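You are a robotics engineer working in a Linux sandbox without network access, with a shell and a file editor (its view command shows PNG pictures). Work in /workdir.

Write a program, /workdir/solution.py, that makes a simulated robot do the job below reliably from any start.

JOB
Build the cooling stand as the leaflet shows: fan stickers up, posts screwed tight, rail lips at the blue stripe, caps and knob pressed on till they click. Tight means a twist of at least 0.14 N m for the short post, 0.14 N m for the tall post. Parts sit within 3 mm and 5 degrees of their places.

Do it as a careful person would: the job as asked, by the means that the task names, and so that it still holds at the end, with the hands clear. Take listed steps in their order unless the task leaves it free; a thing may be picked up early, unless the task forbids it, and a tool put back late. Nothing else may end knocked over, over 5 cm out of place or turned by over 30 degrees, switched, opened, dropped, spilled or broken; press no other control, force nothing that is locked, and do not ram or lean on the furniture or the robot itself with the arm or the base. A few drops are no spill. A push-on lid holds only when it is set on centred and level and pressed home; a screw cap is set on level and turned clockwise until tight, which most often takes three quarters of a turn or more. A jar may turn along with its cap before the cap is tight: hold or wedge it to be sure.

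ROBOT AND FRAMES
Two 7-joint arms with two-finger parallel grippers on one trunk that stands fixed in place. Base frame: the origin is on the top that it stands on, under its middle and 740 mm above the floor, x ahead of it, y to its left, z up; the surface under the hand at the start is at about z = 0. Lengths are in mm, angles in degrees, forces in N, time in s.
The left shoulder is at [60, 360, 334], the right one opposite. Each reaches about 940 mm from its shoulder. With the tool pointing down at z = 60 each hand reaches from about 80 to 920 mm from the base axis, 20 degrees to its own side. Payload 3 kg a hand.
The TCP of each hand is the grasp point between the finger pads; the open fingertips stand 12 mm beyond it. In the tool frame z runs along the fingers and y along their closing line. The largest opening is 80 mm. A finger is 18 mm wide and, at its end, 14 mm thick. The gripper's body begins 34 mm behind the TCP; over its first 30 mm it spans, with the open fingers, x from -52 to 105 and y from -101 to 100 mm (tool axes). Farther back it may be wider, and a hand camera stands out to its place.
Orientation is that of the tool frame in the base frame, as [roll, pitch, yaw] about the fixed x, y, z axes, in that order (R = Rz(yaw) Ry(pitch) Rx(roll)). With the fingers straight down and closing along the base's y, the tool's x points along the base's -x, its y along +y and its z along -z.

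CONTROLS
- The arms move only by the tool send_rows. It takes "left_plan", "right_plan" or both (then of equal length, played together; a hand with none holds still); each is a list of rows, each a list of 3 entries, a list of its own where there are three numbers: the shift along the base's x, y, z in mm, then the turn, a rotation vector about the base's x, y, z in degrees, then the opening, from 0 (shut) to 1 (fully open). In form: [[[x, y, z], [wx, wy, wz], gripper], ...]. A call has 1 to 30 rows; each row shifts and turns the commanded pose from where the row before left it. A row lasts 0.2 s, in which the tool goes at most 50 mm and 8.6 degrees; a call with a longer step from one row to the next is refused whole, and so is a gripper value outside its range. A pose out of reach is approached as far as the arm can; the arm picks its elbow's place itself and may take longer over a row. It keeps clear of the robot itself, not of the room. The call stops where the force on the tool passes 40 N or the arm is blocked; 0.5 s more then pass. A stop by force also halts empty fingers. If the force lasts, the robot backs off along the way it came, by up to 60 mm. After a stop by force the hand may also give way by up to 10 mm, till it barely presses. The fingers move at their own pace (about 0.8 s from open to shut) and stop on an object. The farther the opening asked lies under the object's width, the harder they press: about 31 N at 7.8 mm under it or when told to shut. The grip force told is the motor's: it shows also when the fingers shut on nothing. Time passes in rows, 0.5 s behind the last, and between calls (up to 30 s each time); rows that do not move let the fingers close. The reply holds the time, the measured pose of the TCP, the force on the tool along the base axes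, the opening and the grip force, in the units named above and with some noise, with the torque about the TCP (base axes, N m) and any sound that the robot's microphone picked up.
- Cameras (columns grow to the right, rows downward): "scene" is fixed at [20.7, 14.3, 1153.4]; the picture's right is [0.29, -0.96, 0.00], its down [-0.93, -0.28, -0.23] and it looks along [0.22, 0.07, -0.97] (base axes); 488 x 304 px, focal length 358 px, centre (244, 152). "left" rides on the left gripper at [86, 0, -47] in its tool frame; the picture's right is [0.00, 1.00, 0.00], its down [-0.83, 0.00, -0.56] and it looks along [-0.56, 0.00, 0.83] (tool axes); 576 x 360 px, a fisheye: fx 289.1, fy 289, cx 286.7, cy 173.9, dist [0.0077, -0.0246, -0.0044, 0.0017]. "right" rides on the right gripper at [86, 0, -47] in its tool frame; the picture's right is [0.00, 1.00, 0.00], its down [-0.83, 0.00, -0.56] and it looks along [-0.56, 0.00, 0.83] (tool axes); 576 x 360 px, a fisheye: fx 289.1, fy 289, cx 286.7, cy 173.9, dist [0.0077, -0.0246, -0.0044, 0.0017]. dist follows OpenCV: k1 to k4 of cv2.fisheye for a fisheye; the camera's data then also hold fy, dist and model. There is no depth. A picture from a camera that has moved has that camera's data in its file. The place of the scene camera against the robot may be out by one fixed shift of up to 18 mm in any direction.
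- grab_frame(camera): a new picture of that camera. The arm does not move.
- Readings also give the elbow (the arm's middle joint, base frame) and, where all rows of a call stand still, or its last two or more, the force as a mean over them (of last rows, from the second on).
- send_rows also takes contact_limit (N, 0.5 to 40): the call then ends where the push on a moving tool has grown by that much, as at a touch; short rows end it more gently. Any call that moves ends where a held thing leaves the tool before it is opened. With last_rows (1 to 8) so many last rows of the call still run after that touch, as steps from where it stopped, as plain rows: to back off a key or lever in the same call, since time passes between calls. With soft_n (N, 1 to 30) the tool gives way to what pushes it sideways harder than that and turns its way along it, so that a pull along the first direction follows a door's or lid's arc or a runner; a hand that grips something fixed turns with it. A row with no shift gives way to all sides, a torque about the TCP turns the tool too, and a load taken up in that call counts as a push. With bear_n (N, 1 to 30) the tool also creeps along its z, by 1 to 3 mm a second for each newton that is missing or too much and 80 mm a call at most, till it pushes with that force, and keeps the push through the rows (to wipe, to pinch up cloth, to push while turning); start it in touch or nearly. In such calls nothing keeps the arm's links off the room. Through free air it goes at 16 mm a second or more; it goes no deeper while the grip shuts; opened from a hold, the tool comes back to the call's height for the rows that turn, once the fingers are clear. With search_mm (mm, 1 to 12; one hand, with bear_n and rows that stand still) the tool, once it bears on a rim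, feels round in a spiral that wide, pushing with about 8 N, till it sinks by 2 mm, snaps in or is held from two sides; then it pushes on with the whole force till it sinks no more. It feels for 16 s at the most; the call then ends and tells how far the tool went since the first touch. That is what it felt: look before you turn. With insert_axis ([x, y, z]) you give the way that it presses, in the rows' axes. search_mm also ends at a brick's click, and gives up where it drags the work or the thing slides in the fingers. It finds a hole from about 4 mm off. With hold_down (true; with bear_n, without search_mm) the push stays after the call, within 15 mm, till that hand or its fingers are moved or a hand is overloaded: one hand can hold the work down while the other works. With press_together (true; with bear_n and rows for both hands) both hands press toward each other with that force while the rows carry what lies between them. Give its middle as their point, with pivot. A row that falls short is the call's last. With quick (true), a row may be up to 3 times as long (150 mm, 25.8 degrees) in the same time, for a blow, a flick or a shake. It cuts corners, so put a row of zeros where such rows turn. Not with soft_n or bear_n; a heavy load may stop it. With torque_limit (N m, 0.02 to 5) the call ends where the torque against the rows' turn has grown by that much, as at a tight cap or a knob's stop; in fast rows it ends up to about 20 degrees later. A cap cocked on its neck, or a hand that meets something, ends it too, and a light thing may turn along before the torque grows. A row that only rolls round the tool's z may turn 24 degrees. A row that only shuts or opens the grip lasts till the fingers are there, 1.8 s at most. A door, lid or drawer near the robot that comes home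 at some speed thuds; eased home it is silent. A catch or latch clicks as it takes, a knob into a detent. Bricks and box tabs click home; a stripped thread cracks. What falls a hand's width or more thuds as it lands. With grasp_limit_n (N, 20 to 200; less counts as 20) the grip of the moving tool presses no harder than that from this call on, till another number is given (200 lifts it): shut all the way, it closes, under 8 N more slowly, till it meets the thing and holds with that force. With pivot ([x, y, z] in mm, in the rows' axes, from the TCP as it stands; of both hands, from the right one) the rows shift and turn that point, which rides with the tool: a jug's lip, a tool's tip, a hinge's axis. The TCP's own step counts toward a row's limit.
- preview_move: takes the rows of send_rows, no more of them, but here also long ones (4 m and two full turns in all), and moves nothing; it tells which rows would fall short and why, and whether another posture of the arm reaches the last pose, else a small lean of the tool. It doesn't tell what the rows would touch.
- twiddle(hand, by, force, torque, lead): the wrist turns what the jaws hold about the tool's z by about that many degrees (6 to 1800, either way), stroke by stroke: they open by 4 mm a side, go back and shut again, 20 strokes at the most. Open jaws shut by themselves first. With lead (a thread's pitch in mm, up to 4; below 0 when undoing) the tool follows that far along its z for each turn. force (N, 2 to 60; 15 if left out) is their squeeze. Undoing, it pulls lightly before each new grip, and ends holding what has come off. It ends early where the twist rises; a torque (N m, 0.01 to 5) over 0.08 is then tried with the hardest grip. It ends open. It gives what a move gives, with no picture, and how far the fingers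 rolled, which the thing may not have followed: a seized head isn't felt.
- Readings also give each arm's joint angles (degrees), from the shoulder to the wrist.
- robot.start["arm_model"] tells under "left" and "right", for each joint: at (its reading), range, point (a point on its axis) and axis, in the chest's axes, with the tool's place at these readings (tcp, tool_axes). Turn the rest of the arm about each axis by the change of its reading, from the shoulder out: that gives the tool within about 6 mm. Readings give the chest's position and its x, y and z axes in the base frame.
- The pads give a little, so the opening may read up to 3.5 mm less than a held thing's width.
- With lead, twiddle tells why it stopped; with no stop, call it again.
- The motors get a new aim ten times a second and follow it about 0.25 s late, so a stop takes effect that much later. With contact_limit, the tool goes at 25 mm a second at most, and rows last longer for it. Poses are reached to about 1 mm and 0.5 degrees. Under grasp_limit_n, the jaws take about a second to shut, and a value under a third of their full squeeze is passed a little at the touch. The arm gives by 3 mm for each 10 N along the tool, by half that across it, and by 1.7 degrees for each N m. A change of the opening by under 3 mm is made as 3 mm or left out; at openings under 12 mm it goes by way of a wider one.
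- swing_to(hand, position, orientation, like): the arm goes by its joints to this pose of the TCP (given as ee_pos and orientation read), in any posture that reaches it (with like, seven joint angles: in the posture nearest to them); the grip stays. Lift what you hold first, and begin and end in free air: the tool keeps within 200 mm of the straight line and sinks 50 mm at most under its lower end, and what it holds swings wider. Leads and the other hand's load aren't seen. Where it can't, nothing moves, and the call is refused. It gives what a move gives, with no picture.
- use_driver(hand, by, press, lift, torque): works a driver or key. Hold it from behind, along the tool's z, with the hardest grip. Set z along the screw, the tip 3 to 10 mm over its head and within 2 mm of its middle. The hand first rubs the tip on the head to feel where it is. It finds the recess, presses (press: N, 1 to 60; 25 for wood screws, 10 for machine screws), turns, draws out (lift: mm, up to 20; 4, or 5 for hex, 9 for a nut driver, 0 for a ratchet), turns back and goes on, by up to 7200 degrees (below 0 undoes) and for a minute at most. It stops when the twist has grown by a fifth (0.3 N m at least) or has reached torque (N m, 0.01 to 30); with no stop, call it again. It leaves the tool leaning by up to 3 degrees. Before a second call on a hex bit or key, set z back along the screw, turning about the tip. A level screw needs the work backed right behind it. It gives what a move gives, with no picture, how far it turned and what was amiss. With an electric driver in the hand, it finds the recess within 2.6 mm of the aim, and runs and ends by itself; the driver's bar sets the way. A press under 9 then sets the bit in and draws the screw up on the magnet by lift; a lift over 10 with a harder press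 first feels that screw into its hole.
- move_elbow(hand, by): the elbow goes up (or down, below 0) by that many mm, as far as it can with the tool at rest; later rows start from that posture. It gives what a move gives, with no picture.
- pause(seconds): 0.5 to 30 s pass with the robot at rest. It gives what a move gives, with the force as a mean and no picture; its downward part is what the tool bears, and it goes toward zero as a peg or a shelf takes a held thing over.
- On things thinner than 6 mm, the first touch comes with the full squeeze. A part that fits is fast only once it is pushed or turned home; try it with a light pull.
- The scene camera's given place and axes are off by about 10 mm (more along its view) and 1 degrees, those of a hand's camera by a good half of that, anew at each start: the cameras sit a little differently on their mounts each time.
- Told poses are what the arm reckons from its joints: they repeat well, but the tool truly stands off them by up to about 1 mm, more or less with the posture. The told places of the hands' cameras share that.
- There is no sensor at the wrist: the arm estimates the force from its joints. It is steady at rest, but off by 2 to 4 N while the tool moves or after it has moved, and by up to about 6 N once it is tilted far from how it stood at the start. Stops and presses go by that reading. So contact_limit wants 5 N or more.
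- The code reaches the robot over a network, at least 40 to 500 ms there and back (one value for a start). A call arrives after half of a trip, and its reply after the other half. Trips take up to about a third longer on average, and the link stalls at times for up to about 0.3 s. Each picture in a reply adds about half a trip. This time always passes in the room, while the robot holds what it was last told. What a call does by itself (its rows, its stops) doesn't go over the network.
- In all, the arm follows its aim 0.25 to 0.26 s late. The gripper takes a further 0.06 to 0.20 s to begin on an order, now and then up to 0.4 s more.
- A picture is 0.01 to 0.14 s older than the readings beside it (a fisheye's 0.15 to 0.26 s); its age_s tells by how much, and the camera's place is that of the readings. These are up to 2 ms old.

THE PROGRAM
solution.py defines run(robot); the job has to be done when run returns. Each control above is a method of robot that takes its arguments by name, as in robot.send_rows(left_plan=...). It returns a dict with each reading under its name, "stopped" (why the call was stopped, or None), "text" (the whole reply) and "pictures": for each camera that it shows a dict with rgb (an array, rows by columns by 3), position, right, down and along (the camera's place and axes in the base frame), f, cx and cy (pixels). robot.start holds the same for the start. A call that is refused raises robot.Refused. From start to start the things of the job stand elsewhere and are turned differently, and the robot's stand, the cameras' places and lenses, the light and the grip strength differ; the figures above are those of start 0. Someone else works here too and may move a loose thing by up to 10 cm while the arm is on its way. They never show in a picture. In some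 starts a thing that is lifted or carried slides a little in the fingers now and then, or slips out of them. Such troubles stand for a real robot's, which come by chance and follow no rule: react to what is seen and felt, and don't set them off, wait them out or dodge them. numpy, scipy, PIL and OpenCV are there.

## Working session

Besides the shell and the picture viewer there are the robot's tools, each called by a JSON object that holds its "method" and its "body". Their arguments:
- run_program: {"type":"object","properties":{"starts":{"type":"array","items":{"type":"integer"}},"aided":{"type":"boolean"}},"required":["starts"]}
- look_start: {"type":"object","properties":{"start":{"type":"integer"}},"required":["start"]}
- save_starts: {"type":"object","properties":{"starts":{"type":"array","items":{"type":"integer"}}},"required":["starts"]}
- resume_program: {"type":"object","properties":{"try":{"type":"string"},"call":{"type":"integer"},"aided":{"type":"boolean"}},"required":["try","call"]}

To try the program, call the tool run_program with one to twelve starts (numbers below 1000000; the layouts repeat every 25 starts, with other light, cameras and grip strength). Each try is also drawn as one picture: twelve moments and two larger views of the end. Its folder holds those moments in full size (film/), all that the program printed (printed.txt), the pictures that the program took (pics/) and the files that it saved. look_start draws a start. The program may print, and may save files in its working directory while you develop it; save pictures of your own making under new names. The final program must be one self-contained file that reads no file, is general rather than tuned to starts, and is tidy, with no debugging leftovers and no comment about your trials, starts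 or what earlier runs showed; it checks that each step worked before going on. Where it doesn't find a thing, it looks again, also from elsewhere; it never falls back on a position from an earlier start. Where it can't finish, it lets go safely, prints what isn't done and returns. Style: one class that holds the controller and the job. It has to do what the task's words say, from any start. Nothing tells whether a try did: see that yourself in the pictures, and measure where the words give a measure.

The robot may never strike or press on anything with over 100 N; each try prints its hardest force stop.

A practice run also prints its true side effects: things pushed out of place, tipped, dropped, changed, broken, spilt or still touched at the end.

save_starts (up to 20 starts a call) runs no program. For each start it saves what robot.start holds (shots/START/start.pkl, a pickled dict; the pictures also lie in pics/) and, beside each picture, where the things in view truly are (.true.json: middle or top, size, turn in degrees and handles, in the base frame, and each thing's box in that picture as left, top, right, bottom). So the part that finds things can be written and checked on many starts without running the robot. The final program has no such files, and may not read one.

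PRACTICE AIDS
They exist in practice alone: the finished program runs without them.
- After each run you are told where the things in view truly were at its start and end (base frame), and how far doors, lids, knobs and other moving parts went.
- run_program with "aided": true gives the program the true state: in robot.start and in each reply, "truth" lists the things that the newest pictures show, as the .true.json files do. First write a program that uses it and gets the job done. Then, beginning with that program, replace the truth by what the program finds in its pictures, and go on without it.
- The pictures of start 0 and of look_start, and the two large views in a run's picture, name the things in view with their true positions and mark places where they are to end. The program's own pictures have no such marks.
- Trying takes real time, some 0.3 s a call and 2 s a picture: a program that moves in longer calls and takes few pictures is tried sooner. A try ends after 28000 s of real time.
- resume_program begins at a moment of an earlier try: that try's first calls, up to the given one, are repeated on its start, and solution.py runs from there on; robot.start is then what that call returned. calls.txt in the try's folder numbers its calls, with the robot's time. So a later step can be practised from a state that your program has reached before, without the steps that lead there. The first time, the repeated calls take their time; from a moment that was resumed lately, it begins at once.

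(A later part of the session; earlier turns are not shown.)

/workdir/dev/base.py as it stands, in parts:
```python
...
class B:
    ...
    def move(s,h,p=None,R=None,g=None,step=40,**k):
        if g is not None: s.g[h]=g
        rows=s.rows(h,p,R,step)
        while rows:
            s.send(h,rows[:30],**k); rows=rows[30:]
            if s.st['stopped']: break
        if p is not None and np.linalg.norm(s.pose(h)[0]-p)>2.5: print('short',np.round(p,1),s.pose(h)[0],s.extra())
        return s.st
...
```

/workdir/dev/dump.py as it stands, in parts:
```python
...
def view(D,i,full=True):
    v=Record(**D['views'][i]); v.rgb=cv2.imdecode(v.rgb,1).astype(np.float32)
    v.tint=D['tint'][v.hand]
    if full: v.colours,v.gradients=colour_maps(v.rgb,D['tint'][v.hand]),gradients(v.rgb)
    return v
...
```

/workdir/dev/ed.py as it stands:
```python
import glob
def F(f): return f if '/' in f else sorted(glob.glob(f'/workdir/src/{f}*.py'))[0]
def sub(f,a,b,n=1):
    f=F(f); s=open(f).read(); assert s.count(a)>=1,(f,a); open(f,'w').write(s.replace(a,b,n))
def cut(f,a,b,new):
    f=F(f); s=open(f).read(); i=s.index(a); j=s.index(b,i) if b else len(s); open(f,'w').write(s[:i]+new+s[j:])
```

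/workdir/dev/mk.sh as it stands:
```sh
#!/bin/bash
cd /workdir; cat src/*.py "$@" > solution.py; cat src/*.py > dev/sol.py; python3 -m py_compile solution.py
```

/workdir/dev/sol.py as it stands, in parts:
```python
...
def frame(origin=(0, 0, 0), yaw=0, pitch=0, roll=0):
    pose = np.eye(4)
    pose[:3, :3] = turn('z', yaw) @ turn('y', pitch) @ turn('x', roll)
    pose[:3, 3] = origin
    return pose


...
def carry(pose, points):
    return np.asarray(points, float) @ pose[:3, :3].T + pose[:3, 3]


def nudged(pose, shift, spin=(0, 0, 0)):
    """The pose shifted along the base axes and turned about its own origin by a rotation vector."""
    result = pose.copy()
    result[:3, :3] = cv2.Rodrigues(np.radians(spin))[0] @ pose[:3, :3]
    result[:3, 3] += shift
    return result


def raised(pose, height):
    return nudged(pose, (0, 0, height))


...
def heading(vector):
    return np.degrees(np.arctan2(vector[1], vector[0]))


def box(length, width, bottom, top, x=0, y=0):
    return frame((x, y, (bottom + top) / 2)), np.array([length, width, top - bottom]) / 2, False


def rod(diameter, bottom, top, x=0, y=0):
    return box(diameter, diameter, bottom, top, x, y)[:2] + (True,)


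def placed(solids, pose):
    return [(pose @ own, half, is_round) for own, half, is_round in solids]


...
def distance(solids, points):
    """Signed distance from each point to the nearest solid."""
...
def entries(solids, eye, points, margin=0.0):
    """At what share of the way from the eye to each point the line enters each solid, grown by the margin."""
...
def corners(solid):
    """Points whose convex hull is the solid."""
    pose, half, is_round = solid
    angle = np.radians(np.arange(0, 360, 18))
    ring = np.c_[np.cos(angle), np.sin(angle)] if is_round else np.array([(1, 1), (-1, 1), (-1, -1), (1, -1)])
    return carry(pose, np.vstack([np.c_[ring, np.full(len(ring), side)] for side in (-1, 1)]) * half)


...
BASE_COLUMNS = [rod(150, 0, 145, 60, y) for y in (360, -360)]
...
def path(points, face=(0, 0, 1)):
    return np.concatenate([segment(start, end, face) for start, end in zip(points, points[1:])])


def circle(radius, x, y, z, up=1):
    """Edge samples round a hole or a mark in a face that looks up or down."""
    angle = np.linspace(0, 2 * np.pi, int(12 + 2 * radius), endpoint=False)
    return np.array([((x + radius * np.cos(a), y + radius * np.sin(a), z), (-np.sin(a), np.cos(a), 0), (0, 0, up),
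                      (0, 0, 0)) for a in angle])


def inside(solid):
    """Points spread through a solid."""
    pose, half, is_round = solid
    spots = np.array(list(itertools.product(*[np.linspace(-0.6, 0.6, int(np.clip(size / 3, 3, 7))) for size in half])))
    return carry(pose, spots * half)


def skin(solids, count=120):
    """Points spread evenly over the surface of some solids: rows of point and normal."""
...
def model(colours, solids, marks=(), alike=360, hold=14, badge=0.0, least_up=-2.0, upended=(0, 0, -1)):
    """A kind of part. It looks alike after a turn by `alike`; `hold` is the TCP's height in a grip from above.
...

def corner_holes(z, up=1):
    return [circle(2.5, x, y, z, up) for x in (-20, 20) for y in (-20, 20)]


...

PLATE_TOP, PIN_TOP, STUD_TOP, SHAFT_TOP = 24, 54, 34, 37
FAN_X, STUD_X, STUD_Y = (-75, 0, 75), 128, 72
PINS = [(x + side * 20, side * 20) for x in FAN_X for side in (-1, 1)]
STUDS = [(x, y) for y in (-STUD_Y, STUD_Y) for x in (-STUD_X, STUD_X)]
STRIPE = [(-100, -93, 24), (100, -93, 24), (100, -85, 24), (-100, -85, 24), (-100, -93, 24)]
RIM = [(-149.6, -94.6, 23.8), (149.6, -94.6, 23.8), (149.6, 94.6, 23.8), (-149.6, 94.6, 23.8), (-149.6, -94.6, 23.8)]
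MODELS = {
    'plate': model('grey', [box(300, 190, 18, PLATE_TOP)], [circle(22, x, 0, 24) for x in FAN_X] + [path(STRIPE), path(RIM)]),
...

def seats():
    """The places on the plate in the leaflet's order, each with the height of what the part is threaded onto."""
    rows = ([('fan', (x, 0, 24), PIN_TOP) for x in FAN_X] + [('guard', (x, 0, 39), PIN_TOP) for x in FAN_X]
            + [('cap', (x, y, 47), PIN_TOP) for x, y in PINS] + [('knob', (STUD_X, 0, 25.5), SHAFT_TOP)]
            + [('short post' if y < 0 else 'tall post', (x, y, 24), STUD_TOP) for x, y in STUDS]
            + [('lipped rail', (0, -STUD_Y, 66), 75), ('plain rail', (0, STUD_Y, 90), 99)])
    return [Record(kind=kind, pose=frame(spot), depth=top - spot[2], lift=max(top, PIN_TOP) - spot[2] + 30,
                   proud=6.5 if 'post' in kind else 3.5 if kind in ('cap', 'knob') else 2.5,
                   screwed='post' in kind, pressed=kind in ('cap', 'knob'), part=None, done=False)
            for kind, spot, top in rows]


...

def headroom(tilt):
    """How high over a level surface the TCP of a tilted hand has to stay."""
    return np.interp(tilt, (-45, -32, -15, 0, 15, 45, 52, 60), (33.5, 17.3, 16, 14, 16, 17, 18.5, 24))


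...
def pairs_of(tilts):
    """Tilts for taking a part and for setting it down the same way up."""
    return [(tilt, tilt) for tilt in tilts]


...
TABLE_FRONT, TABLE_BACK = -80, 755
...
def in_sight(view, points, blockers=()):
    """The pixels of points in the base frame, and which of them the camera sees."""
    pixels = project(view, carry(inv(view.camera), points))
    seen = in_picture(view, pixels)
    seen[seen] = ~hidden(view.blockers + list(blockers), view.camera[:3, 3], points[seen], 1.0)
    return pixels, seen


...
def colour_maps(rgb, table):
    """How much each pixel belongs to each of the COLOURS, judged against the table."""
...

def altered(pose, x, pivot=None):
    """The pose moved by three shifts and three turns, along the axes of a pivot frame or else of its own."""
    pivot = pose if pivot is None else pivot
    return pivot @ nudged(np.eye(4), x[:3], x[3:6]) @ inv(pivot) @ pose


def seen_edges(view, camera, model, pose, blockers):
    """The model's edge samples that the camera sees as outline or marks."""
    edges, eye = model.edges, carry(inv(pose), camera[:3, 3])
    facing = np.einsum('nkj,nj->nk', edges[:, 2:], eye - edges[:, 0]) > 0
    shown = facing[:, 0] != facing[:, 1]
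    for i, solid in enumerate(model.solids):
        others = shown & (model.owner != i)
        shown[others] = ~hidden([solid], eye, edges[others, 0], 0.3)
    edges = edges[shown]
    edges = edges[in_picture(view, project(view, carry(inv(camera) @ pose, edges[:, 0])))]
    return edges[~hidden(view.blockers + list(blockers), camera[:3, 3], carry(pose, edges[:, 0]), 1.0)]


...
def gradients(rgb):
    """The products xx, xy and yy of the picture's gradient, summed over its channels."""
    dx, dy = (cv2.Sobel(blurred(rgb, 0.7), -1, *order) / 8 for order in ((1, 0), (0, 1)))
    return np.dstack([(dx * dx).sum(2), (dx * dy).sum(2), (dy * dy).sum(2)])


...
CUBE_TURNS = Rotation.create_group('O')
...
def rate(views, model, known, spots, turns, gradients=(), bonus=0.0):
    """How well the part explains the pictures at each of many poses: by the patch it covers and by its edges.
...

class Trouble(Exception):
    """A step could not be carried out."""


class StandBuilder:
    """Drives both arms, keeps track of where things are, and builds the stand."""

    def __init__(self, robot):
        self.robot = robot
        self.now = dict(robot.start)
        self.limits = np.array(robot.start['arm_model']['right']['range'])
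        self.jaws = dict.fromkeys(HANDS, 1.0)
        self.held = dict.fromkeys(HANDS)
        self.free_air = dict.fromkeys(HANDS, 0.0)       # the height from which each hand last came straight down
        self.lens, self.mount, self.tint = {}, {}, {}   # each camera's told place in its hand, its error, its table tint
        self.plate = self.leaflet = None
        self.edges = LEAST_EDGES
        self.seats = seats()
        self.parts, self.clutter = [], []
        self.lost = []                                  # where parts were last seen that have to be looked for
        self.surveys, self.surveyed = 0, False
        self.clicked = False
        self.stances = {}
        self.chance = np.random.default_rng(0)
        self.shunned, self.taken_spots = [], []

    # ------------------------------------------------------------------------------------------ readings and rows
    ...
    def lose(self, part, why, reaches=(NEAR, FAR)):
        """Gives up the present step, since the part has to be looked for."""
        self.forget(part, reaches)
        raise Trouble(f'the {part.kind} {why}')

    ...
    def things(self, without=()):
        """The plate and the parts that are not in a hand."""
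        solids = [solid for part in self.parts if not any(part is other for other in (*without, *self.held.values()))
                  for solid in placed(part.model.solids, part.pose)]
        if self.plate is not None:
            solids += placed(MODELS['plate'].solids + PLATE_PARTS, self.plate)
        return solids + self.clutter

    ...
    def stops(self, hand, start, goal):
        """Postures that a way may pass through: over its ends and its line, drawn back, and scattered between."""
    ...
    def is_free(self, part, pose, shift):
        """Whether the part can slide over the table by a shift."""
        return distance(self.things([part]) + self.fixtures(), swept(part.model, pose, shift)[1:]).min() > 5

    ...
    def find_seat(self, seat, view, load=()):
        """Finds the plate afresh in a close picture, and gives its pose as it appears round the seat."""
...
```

```bash
cd /workdir; cat src/c_recognise.py; grep -c "TROUBLE BUG" runs/0{27,28,30,31}*/debug.log | grep -v ":0"; awk 'length>120{print FILENAME":"FNR": "length}' src/*.py | wc -l; python -m pyflakes dev/sol.py 2>&1 | head
```

```text
# ---------------------------------------------------------------------------------------------------- fallen parts

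NEAR, FAR = 40, 270                                 # reaches of the search for a lost part
CUBE_TURNS = Rotation.create_group('O')


def rays(view):
    """Points 1 mm from the camera, seen through every second pixel."""
    bent = (np.moveaxis(np.indices(view.rgb.shape[:2])[::-1, ::2, ::2], 0, -1) + 0.5 - view.centre) / view.focal
    radius, angles = norm(bent, axis=-1, keepdims=True), np.linspace(0, 1.3, 60)
    angle = np.interp(radius, angles * np.polyval([*view.dist[::-1], 1], angles ** 2), angles)
    return carry(view.camera, np.dstack([bent / radius * np.sin(angle), np.cos(angle)]))


def morph(image, how, size):
    return cv2.morphologyEx(image, how, cv2.getStructuringElement(cv2.MORPH_ELLIPSE, (size, size)))


def grille(view):
    """How much each pixel lies in a fine pattern like that of a guard."""
    light = blurred(view.rgb.min(2), 0.6)
    high, low = morph(light, cv2.MORPH_CLOSE, 9), morph(light, cv2.MORPH_OPEN, 9)
    pattern = morph((high - low) / (high + 0.5 * np.exp(view.tint[2])), cv2.MORPH_CLOSE, 3)
    return ramp(morph(pattern, cv2.MORPH_OPEN, 15), 0.06, 0.2)


def darkness(view, ground, step):
    """How much darker each pixel is than the bare ground round it."""
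    light = tints(view.rgb, 0.9)[..., 2]
    shade = light - np.median(light[ground]) if ground.any() else 0 * light
    for _ in range(3):
        weight = ground * (shade > -step) * (shade < 2 * step) + np.float32(1e-4)
        shade = light - blurred(light * weight, 30) / blurred(weight, 30)
    return ramp(-shade, step, 2.5 * step)


def add_evidence(view, model, plate, known):
    """Notes for each pixel how much it looks like the part, and how far away the known thing behind it is."""
    solids = [box(3000, 3000, -50, 0)] + placed(MODELS['plate'].solids + PLATE_MARKS, plate) + known + view.blockers
    hits = np.vstack([np.float32(entries(solids, view.camera[:3, 3], rows, 0.5)) for rows in np.array_split(rays(view), 20)])
    depth, first, over_plate = (layer.repeat(2, 0).repeat(2, 1)
                                for layer in (hits.min(-1).clip(0, 2000), hits.argmin(-1), hits[..., 1] < np.inf))
    colours = dict(view.colours)
    colours['grey'] = grille(view)
    colours['black'] = (np.where(over_plate, darkness(view, first == 1, 0.14), darkness(view, first == 0, 0.28))
                        * (1 - colours['blue']) * (1 - colours['red']) * (1 - 0.4 * colours['green']))
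    likeness = np.minimum(sum(colours[name] for name in model.colours), 1)
    view.evidence = np.float32(np.dstack([likeness * (0.6 + 0.4 * cv2.erode(np.float32(first < 2), None)), depth]))


def evidence_at(view, points):
    """The pixels of points, how much the picture looks like the part there, and whether nothing known hides them."""
    local = carry(inv(view.camera), points)
    pixels = project(view, local)
    likeness, depth = np.moveaxis(sample(view.evidence, pixels), -1, 0)
    return pixels, likeness, in_picture(view, pixels) & (norm(local, axis=-1) < depth + 2.5)


def likely_spots(views, low, high, count, chance):
    """Random spots over a stretch of the table, most of them where all the pictures look like the part."""
    grid, odds = np.moveaxis(np.mgrid[low[0]:high[0]:4, low[1]:high[1]:4, 4:110:4], (3, 0), (0, 3)), []
    for level in grid:
        likeness, seen = np.swapaxes([evidence_at(view, level)[1:] for view in views], 0, 1)
        odds.append((likeness * seen).sum(0) / (seen.sum(0) + 0.5))
    best = np.argsort(odds, axis=None)[-4000:]
    odds = np.ravel(odds)[best].astype(float) ** 5 + 1e-9
    return grid.reshape(-1, 3)[chance.choice(best, count, p=odds / odds.sum())]


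def rate(views, model, known, spots, turns, gradients=(), bonus=0.0):
    """How well the part explains the pictures at each of many poses: by the patch it covers and by its edges.

    A pose in which it lies level earns the bonus, and one inside a known thing is marked down.
    """
    axes, centre = turns.as_matrix().transpose(0, 2, 1), middle(model, np.eye(4))
    skin, outward = (model.skin[:, 0] - centre) @ axes + spots[:, None], model.skin[:, 1] @ axes
    edges = model.edges[np.random.default_rng(0).permutation(len(model.edges))[:240]]
    rim, along, one, other = (edges[:, 0] - centre) @ axes + spots[:, None], *(edges[:, i] @ axes for i in (1, 2, 3))
    total = 0
    for view, products in itertools.zip_longest(views, gradients):
        eye = view.camera[:3, 3] - spots
        _, likeness, seen = evidence_at(view, skin)
        facing = np.maximum(np.einsum('nij,nj->ni', outward, eye / norm(eye, axis=1, keepdims=True)), 0)
        total = total + 7.3 * (facing * seen * (likeness - 0.45)).mean(1)
        if products is not None:
            eye = view.camera[:3, 3] - rim
            pixels, _, seen = evidence_at(view, rim)
            way = project(view, carry(inv(view.camera), rim + 0.1 * along)) - pixels
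            sharp = sharpness(sample(products, pixels), way / (norm(way, axis=-1, keepdims=True) + 1e-9))
            seen &= ((one * eye).sum(-1) > 0) != ((other * eye).sum(-1) > 0)
            total = total + 3 * (seen * (sharp - 0.3)).mean(1) / model.shown
    up = np.abs(axes[..., 2])
    level = np.maximum(up[:, 2], norm(up[:, :2], axis=1)) if model.round else up.max(1)
    cores = (model.cores - centre) @ axes + spots[:, None]
    sunk = (np.minimum(distance(known, cores), cores[..., 2]) < 1).any(1)
    return total / len(views) + bonus * ramp(level, 0.96, 1) ** 3 - 3 * sunk


def recognise(views, model, known, low, high, chance):
    """Searches a stretch of the table for a part that may lie in any way. Gives the best pose and its rating."""
    count = 6000
    spots, angles = likely_spots(views, low, high, count, chance), chance.uniform(0, 1, (count, 3))
    turns = Rotation.from_euler('zxz', angles ** (1, 3, 1) * (6.3, 1.5, 6.3)) * CUBE_TURNS[chance.integers(24, size=count)]
    scores = np.concatenate([rate(views, model, known, spots[i:i + 500], turns[i:i + 500]) for i in range(0, count, 500)])
    steps = np.r_[np.maximum(model.size / 50, 1), 2 / np.maximum(np.roll(model.size, 1), np.roll(model.size, 2))]
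    for count, blur, width, bonus in ((300, 0, 6, 0), (120, 2, 4, 0), (60, 1, 2.5, 0.25), (30, 0.3, 1.2, 0.25)):
        best, gradients = np.argsort(-scores)[:count], [blurred(view.gradients, blur) for view in views if blur]
        spots, turns = spots[best], turns[best]
        scores = rate(views, model, known, spots, turns, gradients, bonus)
        for _ in range(60 if blur else 25):
            move = chance.normal(0, steps * chance.uniform(0, width, (count, 1))) * chance.integers(2, size=(count, 6))
            toss = CUBE_TURNS[chance.integers(24, size=count)].as_rotvec() * (chance.uniform(size=(count, 1)) < 0.15)
            shifted, turned = spots + turns.apply(move[:, :3]), turns * Rotation.from_rotvec(move[:, 3:])
            turned = turned * Rotation.from_rotvec(toss)
            tried = rate(views, model, known, shifted, turned, gradients, bonus)
            better, scores = (tried > scores)[:, None], np.maximum(tried, scores)
            spots = np.where(better, shifted, spots)
            turns = Rotation.from_quat(np.where(better, turned.as_quat(), turns.as_quat()))
    best = scores.argmax()
    pose = nudged(frame(spots[best]), (0, 0, 0), turns[best].as_rotvec(degrees=True))
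    return pose @ frame(-middle(model, np.eye(4))), scores[best]


def right_way_up(views, model, pose):
    """The pose, or the pose turned over: a fan has its sticker on top, a cap or the knob its hole underneath."""
    votes = 0 if model.badge else pose[2, 2] - model.least_up
    for view, side in itertools.product(views, (1, -1) if model.badge else ()):
        end = pose @ model.solids[0][0] @ frame((0, 0, side * model.size[2] / 2))
        (inner, seen), (outer, _) = (in_sight(view, carry(end, circle(size * model.badge, 0, 0, 0)[:, 0])) for size in (0.4, 2.1))
        if model.round:
            top = ramp(sample(view.rgb, inner)[:, 0].mean() / (sample(view.rgb, outer)[:, 0].mean() + 1), 0.6, 1)
        else:
            top = sample(view.colours['orange'], inner).mean()
        eye = carry(inv(end), view.camera[:3, 3])
        votes += side * seen.mean() * max(side * eye[2] / norm(eye) - 0.2, 0) * (top - 0.5)
    return pose if votes >= 0 else overturned(model, pose)

29
python3.13: No module named pyflakes
```

```bash
cd /workdir && awk 'length>120{print FILENAME":"FNR": "$0}' src/*.py | cut -c5-; cat > dev/unused.py <<'E'
import ast,re,collections
s=open('/workdir/dev/sol.py').read(); t=ast.parse(s)
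names=[n.name for n in ast.walk(t) if isinstance(n,ast.FunctionDef)]+[x.id for n in t.body if isinstance(n,ast.Assign) for x in ast.walk(n.targets[0]) if isinstance(x,ast.Name)]
print('unused:',[n for n in set(names) if len(re.findall(r'\b'+n+r'\b',s))<2])
for f in ast.walk(t):
    if isinstance(f,ast.FunctionDef):
        st={x.id for x in ast.walk(f) if isinstance(x,ast.Name) and isinstance(x.ctx,ast.Store)}|{a.arg for a in f.args.args}; ld={x.id for x in ast.walk(f) if isinstance(x,ast.Name) and isinstance(x.ctx,ast.Load)}
        if st-ld-{'_','self'}: print(f.name,st-ld-{'_','self'})
print('attrs',[a for a,c in collections.Counter(re.findall(r'self\.(\w+)',s)).items() if c<2 and f'def {a}(' not in s])
print('no doc',[f.name for f in ast.walk(t) if isinstance(f,ast.FunctionDef) and not ast.get_docstring(f)])
E
python dev/unused.py
```

```text
b_parts.py:69:     owner = np.concatenate([np.full(len(rows), i) for i, rows in enumerate(outlines)] + [np.zeros(len(rows)) for rows in marks])
b_parts.py:72:     return Record(cores=cores, colours=colours.split(), solids=solids, size=2 * solids[0][1], round=solids[0][2], edges=edges, owner=owner,
b_parts.py:87:     return model(colour, [rod(25, 0, length), rod(7.5, length, length + 9)], [circle(3.15, 0, 0, 0, -1)], 15, length - 5, least_up=-0.7)
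b_parts.py:97:     'plate': model('grey', [box(300, 190, 18, PLATE_TOP)], [circle(22, x, 0, 24) for x in FAN_X] + [path(STRIPE), path(RIM)]),
b_parts.py:100:     'guard': model('grey', [box(50, 50, 0, 8)], [circle(22.5, 0, 0, 8)] + corner_holes(8) + corner_holes(0, -1), 90, least_up=0),
b_parts.py:112: LEAFLET_BULK = [(frame(roll=60) @ frame((0, 153, -30)), np.array([215, 157, 35.0]), False), box(430, 125, 0, 220, 0, 160)]
b_parts.py:116: RAKES = [frame((-12, 0, 0), side) @ frame((-4, 0, 1.8), 0, -slope) @ frame((145, 0, 0), end)      # a rail, ready to push along x
b_parts.py:167:     """The direction in the part's frame that points up once it has toppled to rest, and how near it is to a tipping point."""
b_parts.py:286:     leans = [(0, 0), (1.4, 0), (4.5, 8), (4.5, -8)] + [(0, lean) for lean in (-40, -20, 20, 40) if lean_of(model, pose) > 12]
c_recognise.py:41:     hits = np.vstack([np.float32(entries(solids, view.camera[:3, 3], rows, 0.5)) for rows in np.array_split(rays(view), 20)])
c_recognise.py:104:     turns = Rotation.from_euler('zxz', angles ** (1, 3, 1) * (6.3, 1.5, 6.3)) * CUBE_TURNS[chance.integers(24, size=count)]
c_recognise.py:105:     scores = np.concatenate([rate(views, model, known, spots[i:i + 500], turns[i:i + 500]) for i in range(0, count, 500)])
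c_recognise.py:130:         (inner, seen), (outer, _) = (in_sight(view, carry(end, circle(size * model.badge, 0, 0, 0)[:, 0])) for size in (0.4, 2.1))
d_motion.py:15:         self.lens, self.mount, self.tint = {}, {}, {}   # each camera's told place in its hand, its error, its table tint
d_motion.py:152:         return np.minimum.reduce([distance(self.things(without), points) - radii, distance(BASE_COLUMNS, points) - bulge,
d_motion.py:252:                     heapq.heappush(queue, (lengths[i] + 1.3 * norm(stops[i] - goal) + 15 * (i != 1), lengths[i], way + [i]))
d_motion.py:256:         """Swings to a posture; in halves where the tool would stray, or where the robot would choose another posture."""
d_motion.py:261:         sinks = tcp[:, 2].min() < min(tcp[0, 2], tcp[-1, 2]) - 30 or elbow[-1, 2] < min(elbow[0, 2] - 40, wrist[-1, 2] + 30)
e_seeing.py:21:         view.tint, view.colours, view.gradients = self.tint[hand], colour_maps(view.rgb, self.tint[hand]), gradients(view.rgb)
e_seeing.py:115:         table = box(TABLE_BACK - TABLE_FRONT - 15, np.ptp(self.edges), 0, 1, (TABLE_FRONT + TABLE_BACK) / 2, np.mean(self.edges))
e_seeing.py:152:             self.clutter = placed([box(norm(one - other) + 110, 34, -12, 0)], frame((one + other) / 2, heading(one - other)))
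e_seeing.py:221:             fits = norm(off[:, :2], axis=1).max() < 2.5 + 1.5 * part.model.round and np.abs(off[:, 2]).max() < seat.proud
f_planning.py:103:             takes = self.takes(part, nudged(part.pose, shift), pairs_of(EASY_TILTS)) if self.is_free(part, part.pose, shift) else []
f_planning.py:137:         """The easiest move that makes one of the pushes with the lower end of a rail and puts the rail back, or None."""
f_planning.py:147:                 stances = [self.stance(take.hand, rail, nudged(pose, share * push.shift), take.grip) for share in (0, 0.5, 1)]
f_planning.py:214:             self.lose(next(part for part in self.parts if part.kind == seat.kind and not part.seated), 'cannot be taken')
g_handling.py:59:         """Takes a rail by its top and rolls it on its edge as far as the hand can lean; loosened, the fingers nudge it over."""
g_handling.py:152:         home = self.find_seat(seat, view, placed(part.model.solids, view.tool @ part.grasp)) @ move.end @ inv(part.grasp)
g_handling.py:267:             seat.done = (min(twists[-3:]) > TIGHT and np.mean(twists[-3:]) > TIGHT + 0.04) or np.mean(twists[-8:]) > TIGHT
unused: ['__init__']
inside {'is_round'}
attrs []
no doc ['frame', 'carry', 'raised', 'heading', 'box', 'rod', 'placed', 'link_turn', 'tool_pose', 'on_link', 'arm_points', 'path', 'corner_holes', 'rail_holes', 'post', 'upright', 'middle', 'lean_of', 'overturned', 'stands', 'tilt_of', 'span', 'in_picture', 'sample', 'blurred', 'ramp', 'mean_under', 'morph', 'run', 'misses', '__init__', 'pose', 'joints', 'opening', 'plan', 'rows_to', 'grip', 'fixtures', 'follow', 'missing', 'lies_on_plate', 'next_move', 'pick_up', 'occupy', 'holder', 'room', 'match', 'scene', 'misses', 'match', 'match', 'direct', 'turned_over', 'ready']
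```

```bash
cd /workdir && cat > /tmp/e3.py <<'E'
import sys,glob,re; sys.path.insert(0,'/workdir/dev')
from ed import *
cut('d_m',"class Trouble(Exception):","class StandBuilder","\n\n# ---------------------------------------------------------------------------------------------------- the controller\n\n")
for f in glob.glob('/workdir/src/*.py')+['/workdir/dev/dbg.py','/workdir/dev/exp_inject.py','/workdir/dev/t16.py']:
    s=open(f).read(); open(f,'w').write(re.sub(r'\bTrouble\b','RuntimeError',s))
sub('d_m','"""Drives both arms, keeps track of where things are, and builds the stand."""','''"""Drives both arms, keeps track of where things are, and builds the stand.

    A step that does not work raises RuntimeError; `build` then backs off and goes on from what is known by then.
    """''')
sub('b_p',"pose, half, is_round = solid\n    spots","pose, half, _ = solid\n    spots")
cut('b_p',"    owner = np.concatenate(","def corner_holes",'''    owner = np.repeat([*range(len(solids))] + [0] * len(marks), [len(rows) for rows in outlines + list(marks)])
    facing = edges[:, 2:] @ Rotation.random(50, 0).apply([0, 0, 1]).T > 0
    cores = np.array([solids[0][0][:3, 3]] + [carry(pose, (0, 0, -half[2] / 2)) for pose, half, _ in solids[1:]])
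    return Record(colours=colours.split(), solids=solids, size=2 * solids[0][1], round=solids[0][2], cores=cores,
                  edges=edges, owner=owner, shown=(facing[:, 0] != facing[:, 1]).mean(), skin=skin(solids),
                  body=np.vstack([inside(solid) for solid in solids]), hulls=hulls, hull=np.vstack(hulls),
                  turns=np.arange(0, 360, alike), hold=hold, badge=badge, least_up=least_up, upended=np.array(upended))


''')
cut('b_p',"def corner_holes","PLATE_TOP, PIN_TOP",'''def holes(radius, spots, thickness):
    """Both rims of some holes through a flat part."""
    return [circle(radius, x, y, z, up) for z, up in ((thickness, 1), (0, -1)) for x, y in spots]


def post(colour, length):
    """A post has a peg on top and a threaded hole underneath."""
    return model(colour, [rod(25, 0, length), rod(7.5, length, length + 9)], [circle(3.15, 0, 0, 0, -1)],
                 alike=15, hold=length - 5, least_up=-0.7)


''')
cut('b_p',"MODELS = {","def seats",'''FAN_HOLES, RAIL_HOLES = list(itertools.product((-20, 20), (-20, 20))), [(-STUD_X, 0), (STUD_X, 0)]
MODELS = {
    'plate': model('grey', [box(300, 190, 18, PLATE_TOP)],
                   [circle(22, x, 0, PLATE_TOP) for x in FAN_X] + [path(STRIPE), path(RIM)]),
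    'fan': model('black orange', [box(50, 50, 0, 15)],
                 [circle(9, 0, 0, 15), circle(23, 0, 0, 15)] + holes(2.5, FAN_HOLES, 15), alike=90, badge=9),
    'guard': model('grey', [box(50, 50, 0, 8)], [circle(22.5, 0, 0, 8)] + holes(2.5, FAN_HOLES, 8),
                   alike=90, least_up=0),
    'cap': model('red', [rod(12, 0, 13)], [circle(1.9, 0, 0, 0, -1)], alike=15, badge=1.9),
    'knob': model('orange', [rod(20, 0, 16)], [circle(3, 0, 0, 0, -1)], alike=15, badge=3),
    'short post': post('blue', 42),
    'tall post': post('black', 66),
    'lipped rail': model('blue', [box(290, 24, 0, 14), box(36, 4, 14, 28, -90, -10), box(36, 4, 14, 28, 90, -10)],
                         holes(4.75, RAIL_HOLES, 14), upended=(0, -0.574, -0.819)),
    'plain rail': model('black', [box(290, 24, 0, 14)], holes(4.75, RAIL_HOLES, 14), alike=180, least_up=0),
}
PLATE_PARTS = ([rod(4, PLATE_TOP, PIN_TOP, *spot) for spot in PINS] + [rod(6, PLATE_TOP, SHAFT_TOP, STUD_X, 0)]
               + [rod(6, PLATE_TOP, STUD_TOP, *spot) for spot in STUDS])
PLATE_MARKS = [box(204, 12, 23, 24.2, 0, -89)] + [rod(44, 23, 24.2, x) for x in FAN_X]
LEAFLET_BULK = [(frame(roll=60) @ frame((0, 153, -30)), np.array([215, 157, 35.0]), False),
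                box(430, 125, 0, 220, 0, 160)]
TIGHT = 0.14                                        # N m, the twist that a post has to bear
STEPS = 40                                          # the most steps that are spent on one seat


''')
sub('b_p','"""The direction in the part\'s frame that points up once it has toppled to rest, and how near it is to a tipping point."""','"""What points up in the part\'s frame once it has toppled to rest, and how near it is to a tipping point."""')
sub('b_p',"def headroom(tilt):",'''# ---------------------------------------------------------------------------------------------------- grips and pushes

FINGER_ROOM, HOVER, DOWN = 5, 60, [0, 0, -1]
TILTS = ((0,), (15, -15), (30, -30), (45,), (55, -32))              # of the hand, in the order in which they are tried
EASY_TILTS = sum(TILTS[:3], ())
FLIPS = ((-32, 58), (50, -40), (-25, 48))                           # pairs of tilts that turn a part onto its next face
SHOVES = list(itertools.product(range(0, 360, 90), EASY_TILTS + TILTS[3]))      # yaws and tilts of a pushing hand
UNDERHAND = ((180, 32), (0, -32))                                   # the same with the fingertips ahead, as a wedge
RAKES = [frame((-12, 0, 0), side) @ frame((-4, 0, 1.8), 0, -slope) @ frame((145, 0, 0), end)
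         for side in (-90, 90) for slope in (18, 30) for end in (0, 180)]       # a held rail, ready to push along x
ROLL = 29                                                           # how far the hand can lean sideways at the table
STROKE = range(15, 121, 15)                                         # the angles along one stroke of screwing
COST, HARD = attrgetter('cost'), 30


def headroom(tilt):''')
sub('b_p',"    leans = [(0, 0), (1.4, 0), (4.5, 8), (4.5, -8)] + [(0, lean)","    leans = [(0, 0), (1.4, 0), (4.5, 8), (4.5, -8)]\n    leans += [(0, lean)")
sub('c_r',"    hits = np.vstack([np.float32(entries(solids, view.camera[:3, 3], rows, 0.5)) for rows","    hits = np.vstack([np.float32(entries(solids, view.camera[:3, 3], rows, 0.5))\n                      for rows")
sub('c_r',"""    turns = Rotation.from_euler('zxz', angles ** (1, 3, 1) * (6.3, 1.5, 6.3)) * CUBE_TURNS[chance.integers(24, size=count)]
    scores = np.concatenate([rate(views, model, known, spots[i:i + 500], turns[i:i + 500]) for i in range(0, count, 500)])
""","""    turns = Rotation.from_euler('zxz', angles ** (1, 3, 1) * (6.3, 1.5, 6.3))
    turns = turns * CUBE_TURNS[chance.integers(24, size=count)]
    scores = np.concatenate([rate(views, model, known, spots[i], turns[i]) for i in np.arange(count).reshape(-1, 500)])
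""")
sub('c_r',"""        (inner, seen), (outer, _) = (in_sight(view, carry(end, circle(size * model.badge, 0, 0, 0)[:, 0])) for size in (0.4, 2.1))
""","""        inner, seen = in_sight(view, carry(end, circle(0.4 * model.badge, 0, 0, 0)[:, 0]))
        outer, _ = in_sight(view, carry(end, circle(2.1 * model.badge, 0, 0, 0)[:, 0]))
""")
sub('d_m',"        self.lens, self.mount, self.tint = {}, {}, {}   # each camera's told place in its hand, its error, its table tint\n",
"        self.lens, self.mount = {}, {}                  # each camera's told place in its hand, and how far that is off\n        self.tint = {}                                  # the table's colour as each camera sees it\n")
sub('d_m',"""        self.stances = {}
        self.chance = np.random.default_rng(0)
        self.shunned, self.taken_spots = [], []
""","""        self.stances = {}                               # what `stance` has worked out since things last moved
        self.shunned, self.taken_spots = [], []         # tool poses and spots on the table that gave trouble
        self.chance = np.random.default_rng(0)
""")
sub('d_m',"""distance(self.things(without), points) - radii, distance(BASE_COLUMNS, points) - bulge,
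""","""distance(self.things(without), points) - radii,
                                  distance(BASE_COLUMNS, points) - bulge,
""")
sub('d_m',"""                    heapq.heappush(queue, (lengths[i] + 1.3 * norm(stops[i] - goal) + 15 * (i != 1), lengths[i], way + [i]))
""","""                    ahead = 1.3 * norm(stops[i] - goal) + 15 * (i != 1)
                    heapq.heappush(queue, (lengths[i] + ahead, lengths[i], way + [i]))
""")
sub('d_m',"in halves where the tool would stray, or where the robot would choose another posture.","in halves where the tool would stray or the robot would choose another posture.")
sub('d_m',"""        sinks = tcp[:, 2].min() < min(tcp[0, 2], tcp[-1, 2]) - 30 or elbow[-1, 2] < min(elbow[0, 2] - 40, wrist[-1, 2] + 30)
""","""        sinks = (tcp[:, 2].min() < min(tcp[0, 2], tcp[-1, 2]) - 30
                 or elbow[-1, 2] < min(elbow[0, 2] - 40, wrist[-1, 2] + 30))
""")
sub('e_s',"""        view.tint, view.colours, view.gradients = self.tint[hand], colour_maps(view.rgb, self.tint[hand]), gradients(view.rgb)
""","""        view.tint = self.tint[hand]
        view.colours, view.gradients = colour_maps(view.rgb, view.tint), gradients(view.rgb)
""")
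sub('e_s',"""        table = box(TABLE_BACK - TABLE_FRONT - 15, np.ptp(self.edges), 0, 1, (TABLE_FRONT + TABLE_BACK) / 2, np.mean(self.edges))
""","""        ends = TABLE_FRONT + 10, TABLE_BACK - 5
        table = box(np.ptp(ends), np.ptp(self.edges), 0, 1, np.mean(ends), np.mean(self.edges))
""")
sub('e_s',"""            self.clutter = placed([box(norm(one - other) + 110, 34, -12, 0)], frame((one + other) / 2, heading(one - other)))
""","""            bar = frame((one + other) / 2, heading(one - other))
            self.clutter = placed([box(norm(one - other) + 110, 34, -12, 0)], bar)
""")
sub('e_s',"""            fits = norm(off[:, :2], axis=1).max() < 2.5 + 1.5 * part.model.round and np.abs(off[:, 2]).max() < seat.proud
""","""            aside, above = norm(off[:, :2], axis=1).max(), np.abs(off[:, 2]).max()
            fits = aside < 2.5 + 1.5 * part.model.round and above < seat.proud
""")
sub('f_p',"""            takes = self.takes(part, nudged(part.pose, shift), pairs_of(EASY_TILTS)) if self.is_free(part, part.pose, shift) else []
""","""            free = self.is_free(part, part.pose, shift)
            takes = free and self.takes(part, nudged(part.pose, shift), pairs_of(EASY_TILTS))
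""")
sub('f_p',"with the lower end of a rail and puts the rail back, or None.","with the lower end of a rail and puts it back, or None.")
sub('f_p',"take.grip) for share in (0, 0.5, 1)]","take.grip)\n                           for share in (0, 0.5, 1)]")
sub('f_p',"""            self.lose(next(part for part in self.parts if part.kind == seat.kind and not part.seated), 'cannot be taken')
""","""            part = next(part for part in self.parts if part.kind == seat.kind and not part.seated)
            self.lose(part, 'cannot be taken')
""")
sub('g_h',"Takes a rail by its top and rolls it on its edge as far as the hand can lean; loosened, the fingers nudge it over.","Takes a rail by its top and rolls it on its edge. Loosened, the fingers then nudge it over.")
sub('g_h',"""        home = self.find_seat(seat, view, placed(part.model.solids, view.tool @ part.grasp)) @ move.end @ inv(part.grasp)
""","""        plate = self.find_seat(seat, view, placed(part.model.solids, view.tool @ part.grasp))
        home = plate @ move.end @ inv(part.grasp)
""")
sub('g_h',"""            seat.done = (min(twists[-3:]) > TIGHT and np.mean(twists[-3:]) > TIGHT + 0.04) or np.mean(twists[-8:]) > TIGHT
""","""            clearly_tight = min(twists[-3:]) > TIGHT and np.mean(twists[-3:]) > TIGHT + 0.04
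            seat.done = clearly_tight or np.mean(twists[-8:]) > TIGHT
""")
sub('h_j',"except (RuntimeError, self.robot.Refused)","except (RuntimeError, ValueError, self.robot.Refused)")
s=open(F('c_p')).read(); i=s.index('def altered('); j=s.index('def seen_edges'); a=s[i:j]; open(F('c_p'),'w').write(s[:i]+s[j:])
sub('a_g',"def raised(",a+"def raised(")
E
python /tmp/e3.py && cp dev/sol.py /tmp/old_sol.py && bash dev/mk.sh dev/dbg.py && awk 'length>120{print FILENAME":"FNR": "$0}' src/*.py; python dev/unused.py | head -3; cd /tmp && python - <<'E'
import sys; sys.path[:0]=['/tmp','/workdir/dev']
import old_sol as a, sol as b, numpy as np
for k in a.MODELS:
    for f,v in vars(a.MODELS[k]).items():
        if isinstance(v,np.ndarray) or np.isscalar(v): assert np.allclose(v,getattr(b.MODELS[k],f)),(k,f)
print('same')
E
grep -n -B4 -A3 "^# ---" /workdir/dev/sol.py | cut -c1-60 | grep -v "^--" | awk '{printf "%s|", substr($0,1,22)} END{print ""}'
```

```text
unused: ['__init__']
attrs []
no doc ['frame', 'carry', 'raised', 'heading', 'box', 'rod', 'placed', 'link_turn', 'tool_pose', 'on_link', 'arm_points', 'path', 'upright', 'middle', 'lean_of', 'overturned', 'stands', 'tilt_of', 'span', 'in_picture', 'sample', 'blurred', 'ramp', 'mean_under', 'morph', 'run', 'misses', '__init__', 'pose', 'joints', 'opening', 'plan', 'rows_to', 'grip', 'fixtures', 'follow', 'missing', 'lies_on_plate', 'next_move', 'pick_up', 'occupy', 'holder', 'room', 'match', 'scene', 'misses', 'match', 'match', 'direct', 'turned_over', 'ready']
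same
20-OTHER = {'left': 'r|21-STILL = [(np.zeros(|22-|23-|24:# -----------------|25-|26-def turn(axis, degr|27-    """Rotation mat|152-    """Rows of (xs|153-    return np.arra|154-|155-|156:# ----------------|157-|158-SHOULDER = np.arra|159-MIRROR = np.array(|278-    found = np.vst|279-    return found[(|280-|281-|282:# ----------------|283-|284-BEVEL = np.array([|285-|472-def stands(model, |473-    return upright|474-|475-|476:# ----------------|477-|478-FINGER_ROOM, HOVER|479-TILTS = ((0,), (15|604-    rest = resting|605-    fall = release|606-    return footing|607-|608:# ----------------|609-|610-SURVEY = {'left': |611-          'right':|867-    return fit|868-|869-|870-|871:# ----------------|872-|873-NEAR, FAR = 40, 27|874-CUBE_TURNS = Rotat|1009-    return pose i|1010-|1011-|1012-|1013:# ---------------|1014-|1015-class StandBuilde|1016-    """Drives bot|
```

```bash
cd /workdir && python - <<'E'
import glob
for f in sorted(glob.glob('src/*.py')):
    s=open(f).read().strip('\n')+'\n'
    n=f[4]
    s=('' if n=='a' else '\n\n' if n in 'bcd' else '\n')+s
    open(f,'w').write(s)
E
bash dev/mk.sh dev/dbg.py; grep -Pzo '\n\n\n\n' dev/sol.py | wc -c; wc -l dev/sol.py
```

```text
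0
2125 dev/sol.py
```

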